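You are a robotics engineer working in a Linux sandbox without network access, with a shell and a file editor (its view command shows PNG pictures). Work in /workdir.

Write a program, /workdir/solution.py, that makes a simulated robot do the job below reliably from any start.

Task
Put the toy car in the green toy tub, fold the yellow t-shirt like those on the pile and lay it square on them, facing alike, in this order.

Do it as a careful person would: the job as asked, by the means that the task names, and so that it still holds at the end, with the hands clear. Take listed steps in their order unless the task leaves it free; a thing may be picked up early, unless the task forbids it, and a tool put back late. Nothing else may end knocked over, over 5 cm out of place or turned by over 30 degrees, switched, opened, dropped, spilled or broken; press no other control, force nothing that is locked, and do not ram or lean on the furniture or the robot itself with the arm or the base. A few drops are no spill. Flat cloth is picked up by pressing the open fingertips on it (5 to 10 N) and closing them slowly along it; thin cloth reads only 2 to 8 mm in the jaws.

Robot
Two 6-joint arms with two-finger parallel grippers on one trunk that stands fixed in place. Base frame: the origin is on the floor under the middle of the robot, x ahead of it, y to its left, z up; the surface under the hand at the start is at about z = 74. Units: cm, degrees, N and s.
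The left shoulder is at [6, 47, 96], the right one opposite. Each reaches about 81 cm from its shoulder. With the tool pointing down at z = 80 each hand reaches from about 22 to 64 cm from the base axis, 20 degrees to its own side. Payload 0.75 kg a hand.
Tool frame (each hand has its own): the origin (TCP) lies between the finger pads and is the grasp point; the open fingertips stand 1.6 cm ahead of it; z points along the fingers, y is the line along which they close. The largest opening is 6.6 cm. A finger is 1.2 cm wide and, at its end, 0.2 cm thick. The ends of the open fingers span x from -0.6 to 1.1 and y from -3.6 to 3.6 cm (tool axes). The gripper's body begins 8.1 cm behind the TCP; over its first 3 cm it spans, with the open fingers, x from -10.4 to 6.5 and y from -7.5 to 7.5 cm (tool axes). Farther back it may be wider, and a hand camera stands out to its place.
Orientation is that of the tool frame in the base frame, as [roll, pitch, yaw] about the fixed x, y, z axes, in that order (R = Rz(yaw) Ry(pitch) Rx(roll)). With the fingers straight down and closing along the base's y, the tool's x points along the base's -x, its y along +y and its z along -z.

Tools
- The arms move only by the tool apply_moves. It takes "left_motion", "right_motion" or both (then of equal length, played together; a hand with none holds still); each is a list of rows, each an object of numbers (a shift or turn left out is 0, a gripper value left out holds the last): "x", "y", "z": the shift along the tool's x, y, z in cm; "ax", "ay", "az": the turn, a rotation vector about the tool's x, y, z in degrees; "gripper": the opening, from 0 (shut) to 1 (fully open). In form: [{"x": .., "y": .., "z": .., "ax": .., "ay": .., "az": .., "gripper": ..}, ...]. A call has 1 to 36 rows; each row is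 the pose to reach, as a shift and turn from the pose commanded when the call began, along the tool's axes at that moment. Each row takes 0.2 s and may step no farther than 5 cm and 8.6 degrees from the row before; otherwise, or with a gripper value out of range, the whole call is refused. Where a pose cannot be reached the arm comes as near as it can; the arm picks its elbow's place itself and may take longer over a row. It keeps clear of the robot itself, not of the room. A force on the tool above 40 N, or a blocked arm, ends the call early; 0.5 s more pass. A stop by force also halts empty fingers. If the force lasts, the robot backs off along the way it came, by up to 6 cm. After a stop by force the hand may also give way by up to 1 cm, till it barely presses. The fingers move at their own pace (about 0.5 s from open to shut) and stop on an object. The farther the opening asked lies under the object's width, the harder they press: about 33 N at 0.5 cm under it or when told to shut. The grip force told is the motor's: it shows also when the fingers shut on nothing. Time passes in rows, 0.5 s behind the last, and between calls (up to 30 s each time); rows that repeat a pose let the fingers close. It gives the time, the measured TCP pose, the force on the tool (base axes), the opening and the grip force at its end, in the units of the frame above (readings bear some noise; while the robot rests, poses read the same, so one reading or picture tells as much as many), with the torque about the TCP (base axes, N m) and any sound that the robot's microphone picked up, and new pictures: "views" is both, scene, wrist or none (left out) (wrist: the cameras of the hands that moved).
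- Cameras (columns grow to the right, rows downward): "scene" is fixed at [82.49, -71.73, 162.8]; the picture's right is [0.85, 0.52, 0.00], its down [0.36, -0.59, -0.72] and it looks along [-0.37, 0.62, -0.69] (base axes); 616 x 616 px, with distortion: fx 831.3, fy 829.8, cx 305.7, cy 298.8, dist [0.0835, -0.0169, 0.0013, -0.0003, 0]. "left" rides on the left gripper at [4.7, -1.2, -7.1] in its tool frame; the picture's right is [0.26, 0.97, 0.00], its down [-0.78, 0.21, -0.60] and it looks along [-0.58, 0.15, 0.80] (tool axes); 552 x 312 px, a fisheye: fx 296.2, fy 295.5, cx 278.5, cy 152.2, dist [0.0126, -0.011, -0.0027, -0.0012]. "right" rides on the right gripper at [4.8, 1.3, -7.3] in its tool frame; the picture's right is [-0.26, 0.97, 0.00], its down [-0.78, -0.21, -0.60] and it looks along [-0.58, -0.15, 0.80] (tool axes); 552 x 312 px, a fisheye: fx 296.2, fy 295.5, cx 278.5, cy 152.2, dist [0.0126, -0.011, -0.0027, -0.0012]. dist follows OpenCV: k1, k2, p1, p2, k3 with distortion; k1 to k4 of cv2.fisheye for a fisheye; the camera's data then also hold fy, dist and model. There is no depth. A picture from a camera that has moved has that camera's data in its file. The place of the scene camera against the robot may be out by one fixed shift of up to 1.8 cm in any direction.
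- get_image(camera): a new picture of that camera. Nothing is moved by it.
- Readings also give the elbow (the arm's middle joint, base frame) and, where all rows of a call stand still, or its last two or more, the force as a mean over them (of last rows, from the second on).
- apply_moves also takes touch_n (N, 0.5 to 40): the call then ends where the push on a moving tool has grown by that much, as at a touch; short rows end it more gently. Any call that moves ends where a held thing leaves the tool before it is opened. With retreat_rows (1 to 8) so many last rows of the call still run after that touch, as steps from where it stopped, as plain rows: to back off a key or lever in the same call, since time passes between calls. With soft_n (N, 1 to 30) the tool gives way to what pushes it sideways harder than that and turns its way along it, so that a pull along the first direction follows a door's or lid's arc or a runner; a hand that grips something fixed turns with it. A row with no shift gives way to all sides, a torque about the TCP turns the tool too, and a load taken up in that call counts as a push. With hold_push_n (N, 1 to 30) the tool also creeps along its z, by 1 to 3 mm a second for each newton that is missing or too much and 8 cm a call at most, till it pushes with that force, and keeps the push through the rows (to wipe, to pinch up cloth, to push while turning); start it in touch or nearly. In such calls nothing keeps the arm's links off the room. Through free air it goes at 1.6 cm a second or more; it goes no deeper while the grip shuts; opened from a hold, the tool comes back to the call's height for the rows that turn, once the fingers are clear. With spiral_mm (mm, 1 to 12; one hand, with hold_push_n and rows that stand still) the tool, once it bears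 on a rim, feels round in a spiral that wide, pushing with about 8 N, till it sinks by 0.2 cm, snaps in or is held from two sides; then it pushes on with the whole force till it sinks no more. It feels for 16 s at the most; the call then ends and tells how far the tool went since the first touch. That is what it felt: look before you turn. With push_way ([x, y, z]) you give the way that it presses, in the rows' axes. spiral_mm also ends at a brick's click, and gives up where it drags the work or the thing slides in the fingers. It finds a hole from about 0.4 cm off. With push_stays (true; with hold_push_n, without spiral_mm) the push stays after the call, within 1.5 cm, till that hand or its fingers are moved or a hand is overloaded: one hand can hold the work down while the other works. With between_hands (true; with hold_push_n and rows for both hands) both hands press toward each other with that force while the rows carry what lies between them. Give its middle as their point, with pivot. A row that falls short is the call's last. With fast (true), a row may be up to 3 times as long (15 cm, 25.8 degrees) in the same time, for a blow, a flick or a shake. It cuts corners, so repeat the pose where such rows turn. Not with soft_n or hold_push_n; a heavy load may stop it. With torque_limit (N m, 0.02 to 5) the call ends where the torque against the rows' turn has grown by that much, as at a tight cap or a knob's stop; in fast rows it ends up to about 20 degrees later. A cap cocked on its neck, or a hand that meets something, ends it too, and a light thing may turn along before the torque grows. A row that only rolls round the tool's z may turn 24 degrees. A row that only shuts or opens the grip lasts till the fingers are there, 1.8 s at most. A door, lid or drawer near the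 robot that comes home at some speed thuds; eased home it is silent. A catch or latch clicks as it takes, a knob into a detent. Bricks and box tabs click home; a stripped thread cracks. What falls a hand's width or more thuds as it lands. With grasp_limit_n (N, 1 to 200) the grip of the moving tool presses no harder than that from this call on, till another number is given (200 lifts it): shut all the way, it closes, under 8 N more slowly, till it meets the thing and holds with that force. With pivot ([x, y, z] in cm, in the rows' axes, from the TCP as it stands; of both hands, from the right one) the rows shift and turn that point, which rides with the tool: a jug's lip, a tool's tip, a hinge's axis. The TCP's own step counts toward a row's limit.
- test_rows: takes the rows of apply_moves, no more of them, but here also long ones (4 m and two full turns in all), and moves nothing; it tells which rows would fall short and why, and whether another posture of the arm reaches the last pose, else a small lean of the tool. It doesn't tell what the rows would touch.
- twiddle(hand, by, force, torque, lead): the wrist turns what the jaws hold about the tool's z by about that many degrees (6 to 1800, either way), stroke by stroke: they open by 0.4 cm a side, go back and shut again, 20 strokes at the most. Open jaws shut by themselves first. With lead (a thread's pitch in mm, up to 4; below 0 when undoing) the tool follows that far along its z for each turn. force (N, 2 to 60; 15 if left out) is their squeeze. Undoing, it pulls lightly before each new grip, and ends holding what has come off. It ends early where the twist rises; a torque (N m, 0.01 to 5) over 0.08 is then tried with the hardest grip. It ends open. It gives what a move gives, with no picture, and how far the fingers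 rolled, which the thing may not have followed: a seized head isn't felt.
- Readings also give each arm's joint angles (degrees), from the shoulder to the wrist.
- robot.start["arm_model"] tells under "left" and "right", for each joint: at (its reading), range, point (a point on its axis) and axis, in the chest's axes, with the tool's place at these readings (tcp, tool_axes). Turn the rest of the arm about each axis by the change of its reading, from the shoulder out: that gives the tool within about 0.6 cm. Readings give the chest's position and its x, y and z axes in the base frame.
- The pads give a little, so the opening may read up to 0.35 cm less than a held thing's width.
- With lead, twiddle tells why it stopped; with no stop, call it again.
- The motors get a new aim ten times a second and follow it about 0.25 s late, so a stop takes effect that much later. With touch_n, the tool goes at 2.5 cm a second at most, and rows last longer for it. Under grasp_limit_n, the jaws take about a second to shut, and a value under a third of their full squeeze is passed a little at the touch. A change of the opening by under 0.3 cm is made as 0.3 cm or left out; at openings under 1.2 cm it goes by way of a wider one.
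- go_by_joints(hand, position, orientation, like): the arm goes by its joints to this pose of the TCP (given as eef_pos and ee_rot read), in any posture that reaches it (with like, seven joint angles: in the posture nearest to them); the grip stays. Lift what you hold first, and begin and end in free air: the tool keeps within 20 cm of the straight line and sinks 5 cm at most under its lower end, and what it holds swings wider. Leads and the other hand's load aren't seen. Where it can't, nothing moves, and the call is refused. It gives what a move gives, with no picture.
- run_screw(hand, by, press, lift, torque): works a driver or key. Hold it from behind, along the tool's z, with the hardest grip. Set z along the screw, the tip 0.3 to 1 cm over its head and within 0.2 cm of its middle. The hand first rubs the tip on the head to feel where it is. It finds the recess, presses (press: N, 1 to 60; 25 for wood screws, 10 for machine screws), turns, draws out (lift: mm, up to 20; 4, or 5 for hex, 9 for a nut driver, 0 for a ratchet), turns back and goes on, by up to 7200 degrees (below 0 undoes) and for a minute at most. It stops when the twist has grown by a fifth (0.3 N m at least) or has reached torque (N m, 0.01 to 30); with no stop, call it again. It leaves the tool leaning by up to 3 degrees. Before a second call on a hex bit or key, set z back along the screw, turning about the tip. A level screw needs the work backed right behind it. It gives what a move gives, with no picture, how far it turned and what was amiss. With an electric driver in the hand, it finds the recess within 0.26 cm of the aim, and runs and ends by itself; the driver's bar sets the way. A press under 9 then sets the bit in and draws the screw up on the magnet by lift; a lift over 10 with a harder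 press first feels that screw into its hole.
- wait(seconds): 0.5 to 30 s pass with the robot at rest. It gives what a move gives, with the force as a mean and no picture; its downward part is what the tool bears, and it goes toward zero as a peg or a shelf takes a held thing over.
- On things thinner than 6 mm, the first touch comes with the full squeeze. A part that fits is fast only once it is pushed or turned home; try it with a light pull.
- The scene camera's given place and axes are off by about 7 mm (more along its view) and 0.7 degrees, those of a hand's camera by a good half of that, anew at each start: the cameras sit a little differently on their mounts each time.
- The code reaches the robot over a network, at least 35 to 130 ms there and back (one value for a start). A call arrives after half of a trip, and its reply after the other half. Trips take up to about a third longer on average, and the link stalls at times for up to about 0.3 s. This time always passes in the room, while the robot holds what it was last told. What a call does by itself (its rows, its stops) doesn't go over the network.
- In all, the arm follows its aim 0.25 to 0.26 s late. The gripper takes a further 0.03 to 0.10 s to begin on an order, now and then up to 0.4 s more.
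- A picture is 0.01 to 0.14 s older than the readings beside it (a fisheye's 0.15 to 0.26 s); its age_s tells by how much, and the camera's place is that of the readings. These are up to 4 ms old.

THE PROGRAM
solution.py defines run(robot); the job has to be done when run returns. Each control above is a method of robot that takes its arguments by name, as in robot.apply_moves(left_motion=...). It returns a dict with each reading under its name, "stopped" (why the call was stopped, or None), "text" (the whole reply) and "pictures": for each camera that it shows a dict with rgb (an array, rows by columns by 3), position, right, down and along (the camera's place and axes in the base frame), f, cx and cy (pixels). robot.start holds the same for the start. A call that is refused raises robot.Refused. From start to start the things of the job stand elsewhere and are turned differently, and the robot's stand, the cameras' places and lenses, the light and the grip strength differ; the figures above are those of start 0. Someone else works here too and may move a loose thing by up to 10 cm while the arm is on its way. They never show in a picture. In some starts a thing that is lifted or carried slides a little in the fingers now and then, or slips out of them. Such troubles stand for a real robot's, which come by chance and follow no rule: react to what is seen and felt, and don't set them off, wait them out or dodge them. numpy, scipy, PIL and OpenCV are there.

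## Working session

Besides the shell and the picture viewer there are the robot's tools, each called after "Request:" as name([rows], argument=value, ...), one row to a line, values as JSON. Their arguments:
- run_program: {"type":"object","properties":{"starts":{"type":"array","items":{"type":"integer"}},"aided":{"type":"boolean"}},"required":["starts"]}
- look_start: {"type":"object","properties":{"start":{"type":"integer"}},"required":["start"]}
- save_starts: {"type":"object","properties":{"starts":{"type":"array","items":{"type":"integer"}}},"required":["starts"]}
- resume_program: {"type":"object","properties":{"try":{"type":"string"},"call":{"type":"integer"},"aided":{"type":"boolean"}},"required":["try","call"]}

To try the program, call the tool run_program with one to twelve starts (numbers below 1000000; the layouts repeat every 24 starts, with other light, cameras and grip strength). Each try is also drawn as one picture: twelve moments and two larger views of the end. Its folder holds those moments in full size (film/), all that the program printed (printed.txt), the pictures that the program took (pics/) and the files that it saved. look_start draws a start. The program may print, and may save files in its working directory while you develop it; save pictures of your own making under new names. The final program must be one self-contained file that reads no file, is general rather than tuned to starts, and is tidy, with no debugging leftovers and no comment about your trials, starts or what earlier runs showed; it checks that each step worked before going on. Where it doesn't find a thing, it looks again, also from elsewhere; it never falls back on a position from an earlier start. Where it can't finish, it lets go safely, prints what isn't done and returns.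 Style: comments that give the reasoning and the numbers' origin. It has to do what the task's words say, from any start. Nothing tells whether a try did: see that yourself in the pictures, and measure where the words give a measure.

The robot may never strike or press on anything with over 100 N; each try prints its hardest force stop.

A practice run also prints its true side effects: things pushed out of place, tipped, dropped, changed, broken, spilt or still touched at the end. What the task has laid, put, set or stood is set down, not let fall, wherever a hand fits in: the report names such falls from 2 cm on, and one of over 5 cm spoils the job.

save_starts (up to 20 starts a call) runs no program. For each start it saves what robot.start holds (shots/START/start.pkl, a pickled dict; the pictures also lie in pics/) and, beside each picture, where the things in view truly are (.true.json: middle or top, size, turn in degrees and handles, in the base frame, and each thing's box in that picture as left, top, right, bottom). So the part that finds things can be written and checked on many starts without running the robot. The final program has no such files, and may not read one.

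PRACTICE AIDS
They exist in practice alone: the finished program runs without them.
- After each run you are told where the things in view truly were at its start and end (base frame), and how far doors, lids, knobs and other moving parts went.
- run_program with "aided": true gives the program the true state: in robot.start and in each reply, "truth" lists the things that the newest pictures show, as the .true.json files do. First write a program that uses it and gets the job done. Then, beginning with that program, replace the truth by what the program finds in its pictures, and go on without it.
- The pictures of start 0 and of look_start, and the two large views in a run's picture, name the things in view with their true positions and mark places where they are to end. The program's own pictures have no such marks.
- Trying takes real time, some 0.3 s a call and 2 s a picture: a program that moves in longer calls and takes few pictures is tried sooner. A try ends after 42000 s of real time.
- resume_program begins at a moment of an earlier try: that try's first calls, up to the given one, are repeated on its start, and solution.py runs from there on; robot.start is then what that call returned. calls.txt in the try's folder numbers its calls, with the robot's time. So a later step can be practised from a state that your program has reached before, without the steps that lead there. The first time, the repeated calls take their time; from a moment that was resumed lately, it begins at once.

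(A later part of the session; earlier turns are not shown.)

View /workdir/dev/s.jpg

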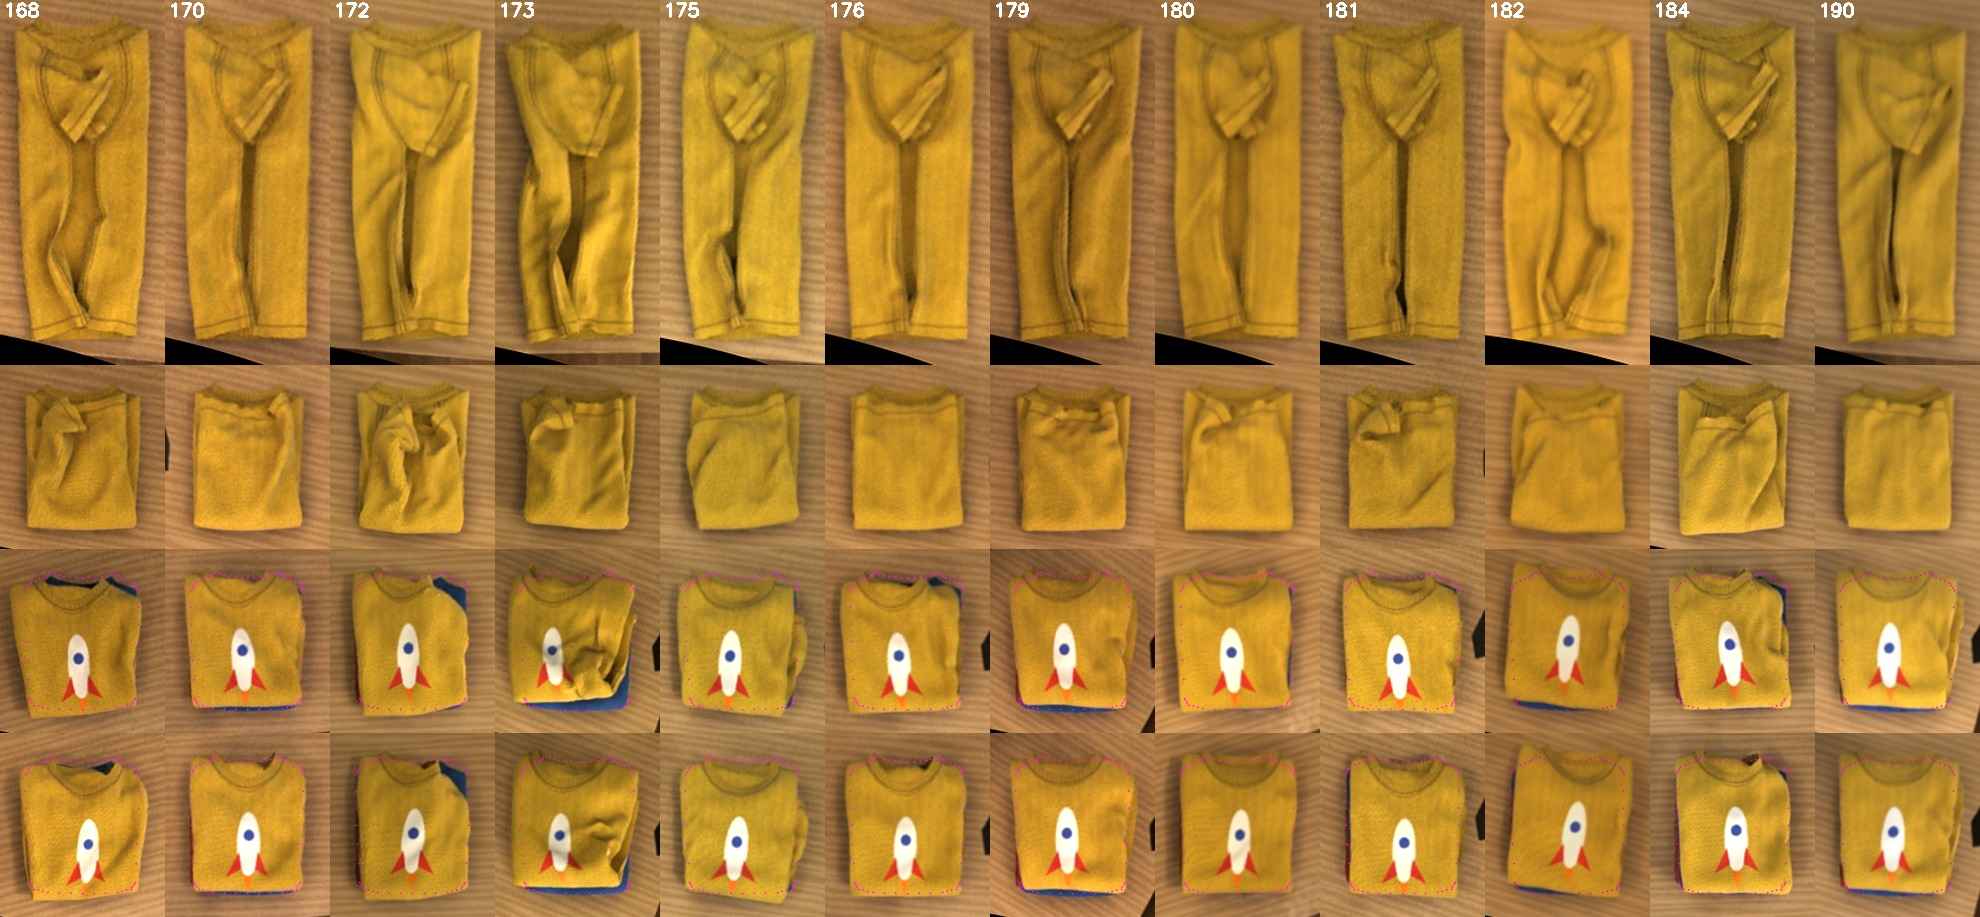

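```bash
cd /workdir && for d in runs/059_start*; do s=${d##*start}; echo "$s L$((s%24)) $(grep ^RESULT $d/log.txt | cut -c7-60 | tr '\n' ' ') $(grep ^STROKE $d/log.txt | cut -c1-18| tr '\n' ' ') $(grep ^WORST $d/log.txt) | $(grep ^PINCH $d/log.txt | cut -d' ' -f2 | tr '\n' ' ') | $(grep '^share outside' $d/log.txt | cut -d' ' -f4 | tr '\n' ' ')"; done; for s in 173 175 182 168; do echo == $s; awk '/^STRIP/{n++} n>=2' runs/059_start$s/log.txt | grep -vE "look<|^share" | cut -c1-170; done
```

```text
168 L0  [-0.82  0.64] 4.5 size 21.36 20.17  [-0.8  -0.18] 1.5 size 21.75 19.83  STROKE 2.65 2.51 5  WORST 1.42 | 0.32 0.32 0.32 0.32 0.52 0.64  | 0.0 0.0 0.0 
170 L2  [0.41 0.38] 1.0 size 21.08 18.57  [0.42 0.09] 0.0 size 21.39 18.08  STROKE 0.2 2.3 5.3  WORST 0.57 | 0.29 0.31 0.34 0.34 0.48 0.6  | 0.0 0.0 0.0 
172 L4  [-0.04  0.15] 3.5 size 22.86 17.89  [ 0.02 -0.04] 2.5 size 23.15 17.68  STROKE 1.95 2.12 5  WORST 1.12 | 0.32 0.32 0.32 0.3 0.4 0.62  | 0.0 0.0 0.0 
173 L5  [0.99 1.04] -1.5 size 21.36 19.8  [0.94 0.45] -2.0 size 21.35 19.9  STROKE -1.55 2.8 5  WORST 1.81 | 0.33 0.33 0.33 0.55 0.55 0.7  | 0.0 0.0 0.0 0.0 
175 L7  [-0.52  0.27] -4.5 size 21.46 20.59  [-0.61  0.15] -5.5 size 21.88 20.71  STROKE -3.65 2.22   WORST 2.56 | 0.32 0.34 0.32 0.32 0.51 0.54  | 0.0 0.0 0.0 0.0 
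176 L8  [-0.16  0.88] 1.5 size 21.73 19.03  [-0.19  0.49] -1.0 size 22.03 18.91  STROKE 0.55 2.71 5  WORST 1.19 | 0.27 0.31 0.31 0.35 0.55 0.66  | 0.0 0.0 0.0 
179 L11  [ 0.37 -0.16] 0.0 size 21.5 20.02  [ 0.28 -0.43] 2.0 size 21.98 19.77  STROKE -0.5 1.87 5  WORST 1.74 | 0.34 0.39 0.34 0.39 0.55 0.73  | 0.0 0.0 0.0 
180 L12  [0.34 0.65] 3.0 size 22.11 18.45  [ 0.58 -0.13] 0.5 size 22.41 18.31  STROKE 1.6 2.52 5.  WORST 1.01 | 0.31 0.39 0.3 0.33 0.55 0.61  | 0.0 0.0 0.0 
181 L13  [-0.29  0.16] -1.5 size 21.72 18.73  [-0.1  -0.72] -2.5 size 21.91 18.31  STROKE -1.55 2.13   WORST 1.39 | 0.32 0.35 0.32 0.35 0.61 0.64  | 0.0 0.0 0.0 
182 L14  [0.86 0.11] -5.0 size 22.0 18.66  [ 0.98 -0.43] -6.5 size 23.16 18.37  STROKE -4.0 2.09 5  WORST 2.68 | 0.31 0.35 0.31 0.31 0.51 0.7  | 0.0 0.0 0.0 0.0 
184 L16  [0.3  0.46] 2.5 size 21.9 18.47  [ 0.6  -0.22] 1.5 size 22.8 17.85  STROKE 1.25 2.37 5  WORST 1.38 | 0.33 0.36 0.33 0.39 0.42 0.66  | 0.0 0.0 0.0 
190 L22  [ 0.64 -0.22] -0.5 size 21.88 19.84  [ 0.55 -0.58] 0.5 size 22.26 19.42  STROKE -0.85 1.82   WORST 1.44 | 0.33 0.37 0.31 0.31 0.51 0.7  | 0.0 0.0 0.0 
== 173
STRIP [ 52.1  -29.69] 3.88 neck 21.16 width [16.4, 16.3, 16.6, 17.4, 18.0, 15.1, nan, nan, nan, nan]
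PILE [ 50.44 -63.27] 18.79 0 [0.62 0.16]
PACKET [ 62.7  -28.82] 4.38 size 22.32 17.85
SWING 0 0.0
LINE [22.85  4.67] -14.41
121 set_on<slide r 231.9 [ 58.2 -29.3  79.4] err [0.4 0.7 0.6] F [1.0, 0.2, 3.1] op 6.59 0.0  
122 set_on<slide r 233.1 [ 58.2 -29.3  75.7] err [0.3 0.7 0.7] F [2.2, 1.1, 2.6] op 6.59 0.1  
123 set_on<slide r 235.6 [ 57.9 -30.   75.7] err [ 0.3  1.  -0.7] F [-5.9, -1.0, 8.6] op 6.59 0.1  
124 slide<line_up r 240.6 [ 37.8 -42.8  74.4] err [1.2 1.3 0.6] F [7.6, 4.2, 8.6] op 6.59 0.2  
short [-0.9  -0.24 -0.93]
125 slide<line_up r 241.8 [ 36.9 -43.1  74.1] err [1.3 1.2 0.8] F [6.8, 3.1, 8.3] op 6.59 0.0  
126 slide<line_up r 243.4 [ 38.2 -42.   81. ] err [-0.5  0.4 -0.5] F [0.8, 0.4, -5.3] op 6.59 0.1  
PACKET [ 41.67 -40.91] 19.79 size 22.98 17.99
SWING 0 0.0
LINE [-1.29 -0.  ] 1.0
130 set_on<slide r 249.1 [ 37.3 -42.6  79.6] err [0.1 0.5 0.7] F [0.6, 0.6, 3.1] op 6.59 0.1  
131 set_on<slide r 250.2 [ 37.3 -42.5  75.9] err [0.3 0.5 0.4] F [1.7, -0.7, 3.7] op 6.59 0.1  
132 set_on<slide r 252.8 [ 37.  -43.   75.9] err [ 0.3  0.9 -0.9] F [-0.2, 1.5, 8.0] op 6.59 0.0  
133 slide<line_up r 254.3 [ 38.2 -42.5  74.2] err [-0.2  0.7  0.9] F [-6.7, -1.4, 6.9] op 6.59 0.0  
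short [ 0.5   0.3  -1.03]
134 slide<line_up r 255.3 [ 38.7 -42.3  74.2] err [-0.2  0.5  0.8] F [-8.1, -3.1, 6.9] op 6.59 0.0  
135 slide<line_up r 256.8 [ 38.5 -41.9  81. ] err [-0.5  0.3  0.1] F [-0.1, -1.5, -4.4] op 6.59 0.1  
PACKET [ 42.6  -40.64] 18.79 size 22.94 17.93
SWING 0 0.0
LINE [-0.3  -0.05] 0.0
OUT 7.98 8.96
139 set_on<scoop r 262.5 [ 40.7 -33.2  81.3] err [0.2 0.5 0.8] F [0.6, 1.0, 3.8] op 6.59 0.0  
140 set_on<scoop r 263.6 [ 40.7 -33.2  77.6] err [-0.1  0.2  0.5] F [-4.8, -5.0, 5.0] op 6.59 0.0  
141 set_on<scoop r 266.2 [ 40.8 -33.4  77.6] err [-0.2  0.3 -0.7] F [-7.6, -4.9, 7.6] op 6.55 0.1  
142 scoop<put_on_pile r 267.4 [ 40.8 -33.4  76.6] err [-0.2  0.4  0.3] F [-1.2, 0.1, 0.5] op 6.55 0.1  
143 scoop<put_on_pile r 268.7 [ 41.7 -36.   76.5] err [-0.3  1.5  0.3] F [2.5, 6.5, -0.9] op 6.59 0.0  
LOW [ 0.29 -0.34]
144 scoop<put_on_pile r 269.5 [ 41.7 -36.   76.9] err [-0.2  1.   0. ] F [3.9, 5.7, -5.4] op 6.59 0.0  
LOW [ 0.22 -0.85]
145 scoop<put_on_pile r 270.7 [ 41.6 -35.7  76.6] err [-0.1  0.6  0.3] F [0.6, 2.0, -3.2] op 5.48 0.0  
146 scoop<put_on_pile r 272.0 [ 41.6 -35.5  76.3] err [-0.   0.4  0.6] F [-2.9, -2.8, 3.4] op 4.4 0.1  
147 scoop<put_on_pile r 273.2 [ 41.5 -35.3  76. ] err [-0.   0.2  0.6] F [-3.9, -4.1, 4.6] op 3.29 0.2  
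148 scoop<put_on_pile r 274.5 [ 41.4 -35.1  75.7] err [-0.1  0.2  0.6] F [-4.9, -4.2, 4.5] op 2.04 0.2  
149 scoop<put_on_pile r 275.7 [ 41.3 -34.9  75.4] err [-0.   0.2  0.6] F [-3.7, -6.1, 4.2] op 1.07 1.1  
150 scoop<put_on_pile r 277.0 [ 41.3 -34.7  75. ] err [-0.   0.1  0.6] F [-3.9, -5.0, 4.7] op 0.7 13.6  
151 scoop<put_on_pile r 278.1 [ 41.3 -34.7  75. ] err [-0.   0.2  0.6] F [-3.9, -6.0, 4.4] op 0.7 14.1  
152 lift<scoop r 279.3 [ 41.3 -34.8  77.2] err [-0.1  0.2 -0.1] F [4.9, 3.6, -6.0] op 0.7 13.3  
PINCH 0.7 13.3
ROLLS [-40, 10, 55, 55, 44, 29, 29] lean 0.06 offset 5.63
TWIST 19 [0, 0, 0, 0, 0, 4, 4, 4] yaw [0, 0, 0, 0, 0, -4, -2, -2] swing 0.0
153 lead<page_turn r 287.0 [ 52.  -68.9  81.5] err [ 0.   0.9 -0.1] F [1.3, -0.3, 3.0] op 0.7 13.3  
END off [ 0.64 -4.79] 8.02 0.7
154 page_turn<put_on_pile r 288.4 [ 51.5 -67.6  82.2] err [-0.5  0.9 -1.5] F [14.4, -9.6, -4.2] op 4.0 0.0  
155 page_turn<put_on_pile r 290.1 [ 50.2 -70.   88.2] err [-0.1  0.9 -1.7] F [15.4, -9.8, -1.6] op 4.0 0.1  
PACKET [ 51.04 -61.97] 17.29 size 21.36 19.8
RESULT [0.99 1.04] -1.5 size 21.36 19.8
SIDES [10.5, 10.9, 10.9, 10.8, 10.5] [6.1, 7.6, 8.2, 8.9, 8.6] ends -9.03 10.03
159 stroke<square_up r 296.7 [ 50.2 -69.   83.9] err [-0.4  1.  -0.1] F [-10.0, 4.3, 0.2] op 6.59 0.1  
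160 stroke<square_up r 297.8 [ 50.2 -68.9  81.4] err [-0.1  0.8  0.3] F [1.5, -0.3, 2.9] op 6.59 0.2  
161 stroke<square_up r 299.2 [ 50.2 -68.9  79.2] err [0.1 0.7 0.4] F [0.6, -0.5, 4.9] op 6.59 0.0  
STROKE -1.55 2.8 5.3 5.72
162 stroke<square_up r 300.5 [ 51.1 -71.6  79.1] err [-0.1  1.5  0.1] F [-11.0, 7.3, 3.9] op 6.59 0.1  
163 stroke<square_up r 301.9 [ 51.1 -71.7  84.8] err [-0.4  1.1 -1.5] F [1.3, -0.7, -4.6] op 6.59 0.0  
PACKET [ 51.18 -62.55] 16.79 size 21.35 19.9
RESULT [0.94 0.45] -2.0 size 21.35 19.9
SIDES [10.4, 10.4, 10.4, 10.3, 10.1] [6.9, 8.3, 9.2, 9.6, 9.3] ends -9.4 10.16
WORST 1.81
169 park<run r 312.6 [ 32.2 -37.9  98. ] err [-0.4  0.1 -0.1] F [0.0, 1.8, -4.3] op 6.59 0.0  
170 park<run l 313.6 [32.1 37.5 97.4] err [-0.1 -0.   0.3] F [0.1, 0.3, -0.3] op 6.55 0.1  
== 175
STRIP [ 52.2  -29.16] 1.19 neck 21.34 width [16.4, 16.5, 17.5, 17.6, 17.2, 16.4, nan, nan, nan, nan]
PILE [ 57.23 -56.52] 4.8 0 [0.64 0.2 ]
PACKET [ 62.97 -28.69] 0.69 size 22.49 17.76
SWING 0 14.0
LINE [8.1  3.26] -4.11
117 set_on<slide r 221.4 [ 58.6 -28.4  79.7] err [-0.   0.4  0.6] F [2.9, 1.9, 2.6] op 6.6 0.2  
118 set_on<slide r 222.6 [ 58.6 -28.4  76. ] err [-0.1  0.4  0.4] F [4.0, 1.7, 1.7] op 6.6 0.1  
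119 set_on<slide r 225.1 [ 58.8 -28.8  76. ] err [-0.   0.6 -0.9] F [-3.0, 0.0, 8.2] op 6.6 0.0  
120 slide<line_up r 227.5 [ 50.9 -33.2  74.2] err [0.7 1.1 0.7] F [10.0, 4.1, 7.8] op 6.58 0.0  
short [-0.61 -0.43 -0.7 ]
121 slide<line_up r 228.6 [ 50.2 -33.6  74.1] err [0.8 1.1 0.9] F [9.8, 4.2, 9.0] op 6.58 0.1  
122 slide<line_up r 230.2 [ 50.9 -32.4  81.2] err [-0.8 -0.1 -1.4] F [-0.5, -0.8, -5.1] op 6.6 0.0  
PACKET [ 54.38 -32.82] 5.3 size 22.8 17.82
SWING 0 14.0
LINE [-0.95 -0.15] 0.5
126 set_on<slide r 235.5 [ 50.1 -32.9  79.8] err [-0.   0.5  0.8] F [1.3, 1.7, 3.1] op 6.6 0.0  
127 set_on<slide r 236.7 [ 50.1 -33.   76.1] err [-0.   0.5  0.8] F [2.1, 0.7, 3.7] op 6.6 0.2  
128 set_on<slide r 239.2 [ 50.2 -33.4  76.1] err [ 0.1  0.5 -1.1] F [-0.7, -0.9, 8.4] op 6.6 0.1  
129 slide<line_up r 240.8 [ 51.1 -33.2  74.2] err [-0.4  0.4  0.8] F [-11.6, -2.9, 8.0] op 6.6 0.1  
short [ 0.54  0.19 -0.71]
130 slide<line_up r 241.7 [ 51.5 -33.   74.1] err [-0.4  0.3  0.9] F [-11.3, -2.4, 6.3] op 6.6 0.1  
131 slide<line_up r 243.3 [ 51.  -32.6  81.2] err [-0.9 -0.1 -0.9] F [-0.8, -1.0, -5.4] op 6.6 0.1  
PACKET [ 55.11 -32.69] 4.3 size 22.98 17.79
SWING 0 14.0
LINE [-0.3  -0.07] -0.5
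OUT 8.85 8.89
135 set_on<scoop r 249.4 [ 54.3 -25.3  80.2] err [-0.4 -0.1  0.7] F [-10.4, -9.8, 2.7] op 6.6 0.1  
136 set_on<scoop r 250.6 [ 54.2 -25.3  76.5] err [-0.4 -0.   0.6] F [-13.1, -11.6, 5.2] op 6.6 0.1  
137 set_on<scoop r 253.1 [ 54.6 -25.1  76.5] err [-0.4  0.  -0.5] F [-15.9, -13.9, 8.4] op 6.53 0.1  
138 scoop<put_on_pile r 254.3 [ 54.6 -25.2  75.6] err [-0.4  0.2  0.4] F [-9.4, -7.4, 5.9] op 6.55 0.1  
139 scoop<put_on_pile r 255.6 [ 54.7 -28.   75.6] err [-0.8  2.3  0.3] F [6.6, 12.4, 1.5] op 6.58 0.0  
LOW [-0.27  0.84]
140 scoop<put_on_pile r 256.4 [ 54.7 -28.   75.9] err [-0.2  0.2  0.1] F [3.2, 2.3, 0.6] op 6.6 0.1  
LOW [ 0.26 -1.34]
141 scoop<put_on_pile r 257.6 [ 54.7 -27.8  75.7] err [-0.3  0.   0.4] F [-13.0, -11.1, 4.4] op 5.5 0.0  
142 scoop<put_on_pile r 258.4 [ 54.7 -27.5  75.4] err [-0.3  0.   0.4] F [-11.8, -11.7, 4.9] op 4.39 0.1  
143 scoop<put_on_pile r 259.7 [ 54.7 -27.3  75.1] err [-0.3  0.   0.4] F [-12.4, -12.1, 5.1] op 3.3 0.0  
144 scoop<put_on_pile r 260.9 [ 54.6 -27.1  74.8] err [-0.4  0.   0.4] F [-11.4, -10.6, 4.5] op 2.08 0.5  
145 scoop<put_on_pile r 262.2 [ 54.6 -26.9  74.4] err [-0.3 -0.   0.4] F [-12.2, -11.5, 4.9] op 1.09 1.2  
146 scoop<put_on_pile r 263.4 [ 54.6 -26.7  74.1] err [-0.3  0.   0.5] F [-12.9, -12.2, 4.5] op 0.54 33.3  
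147 scoop<put_on_pile r 264.6 [ 54.6 -26.7  74.1] err [-0.3  0.   0.5] F [-12.0, -12.0, 4.9] op 0.54 32.5  
148 lift<scoop r 265.6 [ 54.7 -26.8  76. ] err [-0.5  0.  -0.8] F [14.1, 11.7, -7.5] op 0.54 33.0  
PINCH 0.54 33.0
ROLLS [-40, 10, 55, 55, 55, 47, 53] lean 14.11 offset 6.62
TWIST 5 [14, 14, 14, 14, 14, 14, 18, 16] yaw [0, 0, 0, 0, 0, 0, -4, -3] swing -0.5
149 lead<page_turn r 273.3 [ 59.2 -63.3  84.9] err [-0.4  0.9 -0.3] F [-13.7, 10.4, 2.5] op 0.53 33.0  
150 lead<page_turn r 274.6 [ 59.2 -62.5  82.9] err [-0.5  0.3 -0.4] F [-15.2, 9.8, 4.1] op 0.53 33.3  
END off [-0.18 -4.93] 7.1 0.53
151 page_turn<put_on_pile r 275.9 [ 59.1 -61.4  84.1] err [-0.5  0.4 -1.5] F [15.8, -11.1, -6.4] op 4.04 0.1  
152 page_turn<put_on_pile r 277.7 [ 57.4 -64.7  90.1] err [-0.5  0.7 -1.9] F [2.5, -0.6, -5.1] op 4.04 0.0  
PACKET [ 56.69 -56.29] 0.3 size 21.46 20.59
RESULT [-0.52  0.27] -4.5 size 21.46 20.59
SIDES [9.6, 9.8, 10.1, 10.1, 10.0] [8.0, 9.6, 10.0, 9.3, 7.6] ends -11.16 9.2
156 stroke<square_up r 284.6 [ 54.7 -61.4  84.2] err [-0.7  0.8  0.3] F [-12.1, 4.2, 0.0] op 6.6 0.0  
157 stroke<square_up r 285.8 [ 54.7 -61.4  81.7] err [-0.2  0.7  0.8] F [3.3, -0.6, 2.7] op 6.6 0.1  
158 stroke<square_up r 287.1 [ 54.6 -61.5  79.5] err [-0.2  0.6  0.7] F [1.0, 0.0, 4.0] op 6.6 0.1  
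STROKE -3.65 2.22 5.3 5.88
159 stroke<square_up r 288.3 [ 54.9 -63.7  79.5] err [-0.5  1.1  0.2] F [-12.9, 6.0, 2.0] op 6.6 0.0  
160 stroke<square_up r 289.7 [ 54.9 -63.6  85.2] err [-0.9  0.9 -1.4] F [0.4, 0.8, -4.6] op 6.6 0.1  
PACKET [ 56.6  -56.42] -0.7 size 21.88 20.71
RESULT [-0.61  0.15] -5.5 size 21.88 20.71
SIDES [9.1, 9.4, 9.5, 9.8, 9.8] [8.2, 9.6, 10.2, 9.4, 8.3] ends -11.35 9.08
WORST 2.56
NOT DONE an edge lies 2.6 cm off the pile's
166 park<run r 300.6 [ 32.1 -36.8  98.3] err [-0.1  0.3  0.3] F [7.3, 3.7, 2.1] op 6.6 0.1  
167 park<run l 301.6 [32.  37.1 97.2] err [-0.2 -0.2  0.5] F [0.3, 0.3, 0.3] op 6.6 0.0  
== 182
STRIP [ 50.54 -30.17] 1.59 neck 22.78 width [18.2, 17.6, 17.5, 17.9, 17.7, 16.9, nan, nan, nan, nan]
PILE [ 49.7  -62.28] 12.7 0 [0.55 0.19]
PACKET [ 62.06 -29.78] 1.59 size 23.75 18.08
SWING 0 -0.0
LINE [18.63  4.98] -11.11
120 set_on<slide r 235.8 [ 57.7 -29.6  79.5] err [0.  0.1 0.7] F [-1.5, 1.1, 4.7] op 6.59 0.1  
121 set_on<slide r 236.9 [ 57.7 -29.6  75.8] err [0.1 0.1 0.7] F [2.3, 0.4, 3.1] op 6.59 0.1  
122 set_on<slide r 239.5 [ 57.6 -29.7  75.8] err [ 0.3  0.1 -0.8] F [-5.3, -1.5, 8.6] op 6.59 0.2  
123 slide<line_up r 244.2 [ 40.6 -39.8  74.3] err [1.3 0.6 0.7] F [8.9, 3.9, 9.6] op 6.59 0.0  
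short [-0.93 -0.42 -0.87]
124 slide<line_up r 245.4 [ 39.6 -40.2  74.1] err [1.1 0.5 0.8] F [8.4, 3.6, 8.5] op 6.59 0.1  
125 slide<line_up r 246.9 [ 40.7 -39.5  81. ] err [-0.7 -0.2 -0.6] F [-0.3, 0.3, -5.8] op 6.59 0.0  
PACKET [ 44.45 -38.88] 12.7 size 24.32 17.9
SWING 0 -0.0
LINE [-0.84 -0.03] 0.0
129 set_on<slide r 252.6 [ 40.2 -39.7  79.6] err [0.3 0.1 0.4] F [1.4, 0.9, 3.5] op 6.59 0.0  
130 set_on<slide r 253.8 [ 40.2 -39.8  75.9] err [0.2 0.  0.4] F [1.0, 0.3, 4.2] op 6.59 0.0  
131 set_on<slide r 256.3 [ 40.  -39.8  75.9] err [ 0.3 -0.  -0.9] F [-0.6, -0.7, 7.9] op 6.59 0.0  
132 slide<line_up r 257.9 [ 40.8 -39.6  74.2] err [-0.2 -0.1  0.8] F [-8.1, -1.9, 9.1] op 6.59 0.0  
short [ 0.55  0.16 -0.9 ]
133 slide<line_up r 258.9 [ 41.3 -39.5  74.1] err [-0.2 -0.1  0.8] F [-8.1, -0.9, 7.3] op 6.59 0.1  
134 slide<line_up r 260.4 [ 41.  -39.5  81. ] err [-0.7 -0.2 -0.2] F [0.1, 0.2, -4.6] op 6.59 0.1  
PACKET [ 44.97 -38.86] 12.2 size 24.16 17.92
SWING 0 -0.0
LINE [-0.25 -0.11] -0.5
OUT 8.89 8.96
138 set_on<scoop r 266.3 [ 42.4 -31.8  80.8] err [-0.3 -0.5  0.4] F [-5.9, -5.6, 3.7] op 6.59 0.1  
139 set_on<scoop r 267.6 [ 42.4 -31.8  77.2] err [-0.1 -0.3  0.4] F [-5.9, -5.9, 4.7] op 6.59 0.0  
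140 set_on<scoop r 270.2 [ 42.5 -31.4  77.2] err [-0.  -0.4 -0.6] F [-3.8, -3.7, 7.5] op 6.51 0.1  
141 scoop<put_on_pile r 271.3 [ 42.5 -31.5  76.3] err [-0.  -0.3  0.3] F [4.1, 3.9, 0.5] op 6.55 0.1  
142 scoop<put_on_pile r 272.7 [ 43.  -34.1  76.3] err [-0.4  1.4  0.4] F [2.8, 10.0, 1.3] op 6.59 0.1  
LOW [0.09 0.23]
143 scoop<put_on_pile r 273.4 [ 43.1 -34.1  76.6] err [-0.2  0.4  0.1] F [3.6, 4.4, -3.3] op 6.59 0.0  
LOW [ 0.13 -0.89]
144 scoop<put_on_pile r 274.2 [ 43.  -33.9  76.4] err [-0.1 -0.2  0.2] F [2.0, 2.1, -1.0] op 5.5 0.1  
145 scoop<put_on_pile r 275.4 [ 43.  -33.7  76.1] err [ 0.  -0.4  0.5] F [-4.3, -4.9, 3.3] op 4.41 0.0  
146 scoop<put_on_pile r 276.7 [ 42.9 -33.5  75.7] err [ 0.  -0.3  0.5] F [-6.2, -5.9, 4.1] op 3.31 0.1  
147 scoop<put_on_pile r 278.0 [ 42.9 -33.3  75.4] err [ 0.  -0.4  0.5] F [-2.9, -3.4, 2.8] op 2.3 0.5  
148 scoop<put_on_pile r 278.8 [ 42.8 -33.   75.1] err [ 0.  -0.4  0.6] F [-5.4, -7.2, 4.5] op 1.09 2.0  
149 scoop<put_on_pile r 280.0 [ 42.8 -32.8  74.8] err [ 0.  -0.4  0.6] F [-5.3, -4.9, 4.8] op 0.7 17.5  
150 scoop<put_on_pile r 281.2 [ 42.8 -32.8  74.8] err [ 0.  -0.4  0.6] F [-5.2, -6.3, 4.9] op 0.7 18.3  
151 lift<scoop r 282.3 [ 42.8 -32.9  76.8] err [-0.  -0.4 -0.3] F [6.6, 5.4, -7.4] op 0.7 18.1  
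PINCH 0.7 18.1
ROLLS [-40, 10, 55, 55, 50, 29, 33] lean -0.13 offset 6.52
TWIST 13 [-1, 0, 0, 0, 0, 4, 4, 5] yaw [0, 0, 0, 0, 0, -5, -2, -4] swing -0.5
152 lead<page_turn r 290.2 [ 52.4 -67.3  84.5] err [-0.2  0.7 -1.1] F [11.6, -7.7, -4.5] op 0.66 15.5  
153 lead<page_turn r 291.2 [ 52.6 -68.   82.6] err [-0.   0.5  0.1] F [-13.3, 11.2, 0.2] op 0.66 16.1  
END off [ 0.42 -5.85] 7.98 0.66
154 page_turn<put_on_pile r 292.5 [ 52.2 -66.6  83.4] err [-0.3  0.1 -1. ] F [14.8, -9.9, -3.7] op 3.98 0.2  
155 page_turn<put_on_pile r 294.3 [ 50.4 -69.2  89.4] err [-0.1  0.2 -1. ] F [15.9, -11.5, -1.4] op 3.98 0.1  
PACKET [ 50.51 -61.98] 7.7 size 22.0 18.66
RESULT [0.86 0.11] -5.0 size 22.0 18.66
SIDES [9.9, 9.9, 9.4, 9.2, 8.9] [8.1, 8.6, 9.1, 9.5, 9.5] ends -10.06 11.36
159 stroke<square_up r 300.8 [ 47.6 -67.3  83.9] err [-0.1  0.4  0.7] F [-2.3, 2.4, 1.5] op 6.55 0.1  
160 stroke<square_up r 301.9 [ 47.6 -67.3  81.4] err [0.1 0.4 0.8] F [1.5, 0.4, 3.0] op 6.55 0.0  
161 stroke<square_up r 303.3 [ 47.6 -67.4  79.2] err [0.1 0.4 0.9] F [1.5, 1.3, 3.5] op 6.55 0.0  
STROKE -4.0 2.09 5.3 6.1
162 stroke<square_up r 304.5 [ 48.1 -69.4  79.2] err [-0.2  0.7  0.5] F [-9.5, 5.0, 2.5] op 6.55 0.1  
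163 stroke<square_up r 305.8 [ 48.2 -69.3  84.9] err [-0.6  0.8 -0.9] F [1.0, 0.2, -5.2] op 6.55 0.1  
PACKET [ 50.76 -62.47] 6.2 size 23.16 18.37
RESULT [ 0.98 -0.43] -6.5 size 23.16 18.37
SIDES [9.4, 9.3, 8.9, 8.4, 8.0] [8.5, 8.9, 9.4, 10.0, 10.0] ends -10.36 11.38
WORST 2.68
NOT DONE an edge lies 2.7 cm off the pile's
169 park<run r 316.6 [ 32.1 -37.   97.9] err [-0.6 -0.1 -0.3] F [0.0, 1.0, -3.9] op 6.55 0.0  
170 park<run l 317.6 [31.9 37.1 97.8] err [-0.1  0.   0.6] F [0.1, 0.3, 0.0] op 6.59 0.0  
== 168
STRIP [ 46.73 -25.2 ] 4.99 neck 21.65 width [17.4, 17.5, 17.7, 18.0, 18.0, 16.0, nan, nan, nan, nan]
PILE [ 47.12 -66.59] -18.0 0 [-0.16 -0.72]
PACKET [ 57.81 -24.26] 5.99 size 22.75 17.85
SWING 0 18.0
LINE [-2.99 19.56] 23.99
117 set_on<slide r 212.2 [ 53.4 -24.8  79.8] err [0.2 0.2 0.6] F [1.3, 0.2, 2.8] op 6.56 0.1  
118 set_on<slide r 213.4 [ 53.4 -24.9  76.1] err [0.  0.1 0.5] F [-0.1, 0.8, 3.8] op 6.56 0.0  
119 set_on<slide r 216.0 [ 53.4 -24.9  76.1] err [ 0.1  0.1 -1.1] F [-5.9, -1.4, 10.1] op 6.56 0.1  
120 slide<line_up r 219.9 [ 50.5 -42.7  74.2] err [0.6 1.1 0.7] F [7.1, 4.1, 7.5] op 6.56 0.1  
short [-0.41 -0.95 -0.6 ]
121 slide<line_up r 221.1 [ 50.  -43.7  74. ] err [0.7 1.1 0.9] F [8.2, 5.0, 7.3] op 6.56 0.0  
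122 slide<line_up r 222.7 [ 50.6 -42.4  81.2] err [-0.7 -0.5 -1.1] F [0.3, -0.5, -5.8] op 6.56 0.1  
PACKET [ 54.34 -44.07] -17.0 size 22.92 17.81
SWING 0 18.0
LINE [-0.26 -0.36] 1.0
OUT 8.8 8.91
126 set_on<scoop r 228.6 [ 56.6 -37.1  80.5] err [-0.2 -0.7 -0.3] F [-13.7, -6.8, 3.9] op 6.56 0.0  
127 set_on<scoop r 229.8 [ 56.6 -37.1  76.8] err [-0.1 -0.6 -0.1] F [-13.2, -8.2, 4.3] op 6.56 0.0  
128 set_on<scoop r 232.4 [ 56.7 -36.5  76.8] err [-0.1 -0.6 -0.7] F [-13.2, -7.5, 8.4] op 6.48 0.0  
129 scoop<put_on_pile r 233.5 [ 56.7 -36.5  75.8] err [-0.1 -0.5  0.4] F [-12.1, -6.6, 4.7] op 6.52 0.1  
130 scoop<put_on_pile r 234.9 [ 55.7 -39.1  75.8] err [-0.1  1.3  0.3] F [12.7, 10.3, -0.5] op 6.56 0.1  
LOW [-0.55  0.27]
131 scoop<put_on_pile r 235.7 [ 55.8 -39.1  76.1] err [-0.2  1.1  0.1] F [4.8, 6.2, -1.2] op 6.56 0.0  
LOW [-0.56  0.06]
132 scoop<put_on_pile r 236.4 [ 55.8 -39.1  76.4] err [-0.2  0.9 -0.2] F [12.0, 9.6, -3.7] op 6.56 0.1  
LOW [-0.52 -0.21]
133 scoop<put_on_pile r 237.2 [ 55.8 -39.1  76.7] err [-0.2 -0.1 -0.5] F [9.2, 5.5, -5.2] op 6.56 0.0  
LOW [-0.2  -1.08]
134 scoop<put_on_pile r 238.0 [ 55.8 -38.9  76.5] err [-0.4 -0.3 -0.2] F [-7.1, -3.2, -2.0] op 5.28 0.0  
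135 scoop<put_on_pile r 239.2 [ 55.9 -38.7  76.1] err [-0.2 -0.4  0.4] F [-11.1, -6.3, 3.1] op 4.24 0.1  
136 scoop<put_on_pile r 240.0 [ 56.  -38.5  75.8] err [-0.1 -0.5  0.5] F [-13.0, -7.7, 4.5] op 3.28 0.1  
137 scoop<put_on_pile r 241.3 [ 56.  -38.3  75.5] err [-0.  -0.6  0.5] F [-13.4, -6.8, 4.4] op 2.08 0.1  
138 scoop<put_on_pile r 242.6 [ 56.1 -38.1  75.2] err [ 0.  -0.6  0.5] F [-12.9, -7.6, 4.8] op 1.08 0.9  
139 scoop<put_on_pile r 243.8 [ 56.2 -37.8  74.9] err [ 0.  -0.6  0.5] F [-13.6, -8.1, 4.7] op 0.64 14.9  
140 scoop<put_on_pile r 245.0 [ 56.2 -37.8  74.9] err [ 0.  -0.6  0.5] F [-13.2, -7.3, 4.7] op 0.64 14.5  
141 lift<scoop r 246.0 [ 56.2 -37.9  76.8] err [-0.3 -0.6 -0.8] F [15.5, 8.2, -7.2] op 0.64 14.4  
PINCH 0.64 14.4
ROLLS [-40, 10, 55, 55, 55, 55, 55] lean 16.13 offset 6.61
TWIST -18 [17, 17, 16, 16, 16, 16, 16, 16] yaw [-1, -1, -1, 0, 0, 0, 0, 0] swing 1.0
142 lead<page_turn r 253.8 [ 46.3 -73.9  84.3] err [0.  0.6 0.3] F [-4.5, 9.3, 2.9] op 0.52 33.0  
143 lead<page_turn r 254.9 [ 46.5 -73.1  82.3] err [-0.3 -0.1  0.3] F [1.2, -3.8, 1.7] op 0.52 33.2  
END off [ 0.03 -5.54] 7.75 0.52
144 page_turn<put_on_pile r 256.3 [ 46.9 -72.1  83.6] err [-0.5 -0.  -0.6] F [6.1, -9.7, -5.5] op 4.0 0.1  
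145 page_turn<put_on_pile r 258.3 [ 45.6 -75.8  89.7] err [-0.3  0.7 -1.1] F [0.8, -0.5, -5.8] op 4.0 0.1  
PACKET [ 46.54 -65.72] -13.5 size 21.36 20.17
RESULT [-0.82  0.64] 4.5 size 21.36 20.17
SIDES [9.1, 9.8, 10.7, 11.1, 11.3] [8.3, 8.2, 8.8, 9.0, 5.6] ends -11.44 8.43
149 stroke<square_up r 265.2 [ 48.6 -72.3  84.2] err [-0.3  0.7  0.3] F [-8.2, 6.1, 1.2] op 6.6 0.0  
150 stroke<square_up r 266.4 [ 48.6 -72.3  81.7] err [0.1 0.5 0.8] F [1.5, 0.7, 3.8] op 6.6 0.2  
151 stroke<square_up r 267.8 [ 48.6 -72.3  79.5] err [0.1 0.4 0.7] F [1.1, -0.3, 3.6] op 6.6 0.1  
STROKE 2.65 2.51 5.3 5.91
152 stroke<square_up r 269.2 [ 47.8 -74.7  79.5] err [-0.2  0.7  0.3] F [-8.0, 7.8, 2.7] op 6.6 0.0  
153 stroke<square_up r 270.5 [ 47.9 -74.7  85.2] err [-0.3  0.5 -1.1] F [1.4, 0.1, -5.4] op 6.6 0.1  
PACKET [ 46.31 -66.51] -16.5 size 21.75 19.83
RESULT [-0.8  -0.18] 1.5 size 21.75 19.83
SIDES [8.9, 9.4, 9.6, 9.8, 9.8] [8.8, 9.3, 9.9, 10.0, 8.2] ends -11.57 8.52
WORST 1.42
159 park<run r 282.2 [ 31.9 -37.4  98.1] err [ 0.2 -0.3  0.1] F [7.0, 0.9, 1.2] op 6.6 0.1  
160 park<run l 283.1 [32.  37.4 98. ] err [-0.5 -0.2  0.4] F [0.0, -0.2, 0.3] op 6.6 0.0  
```

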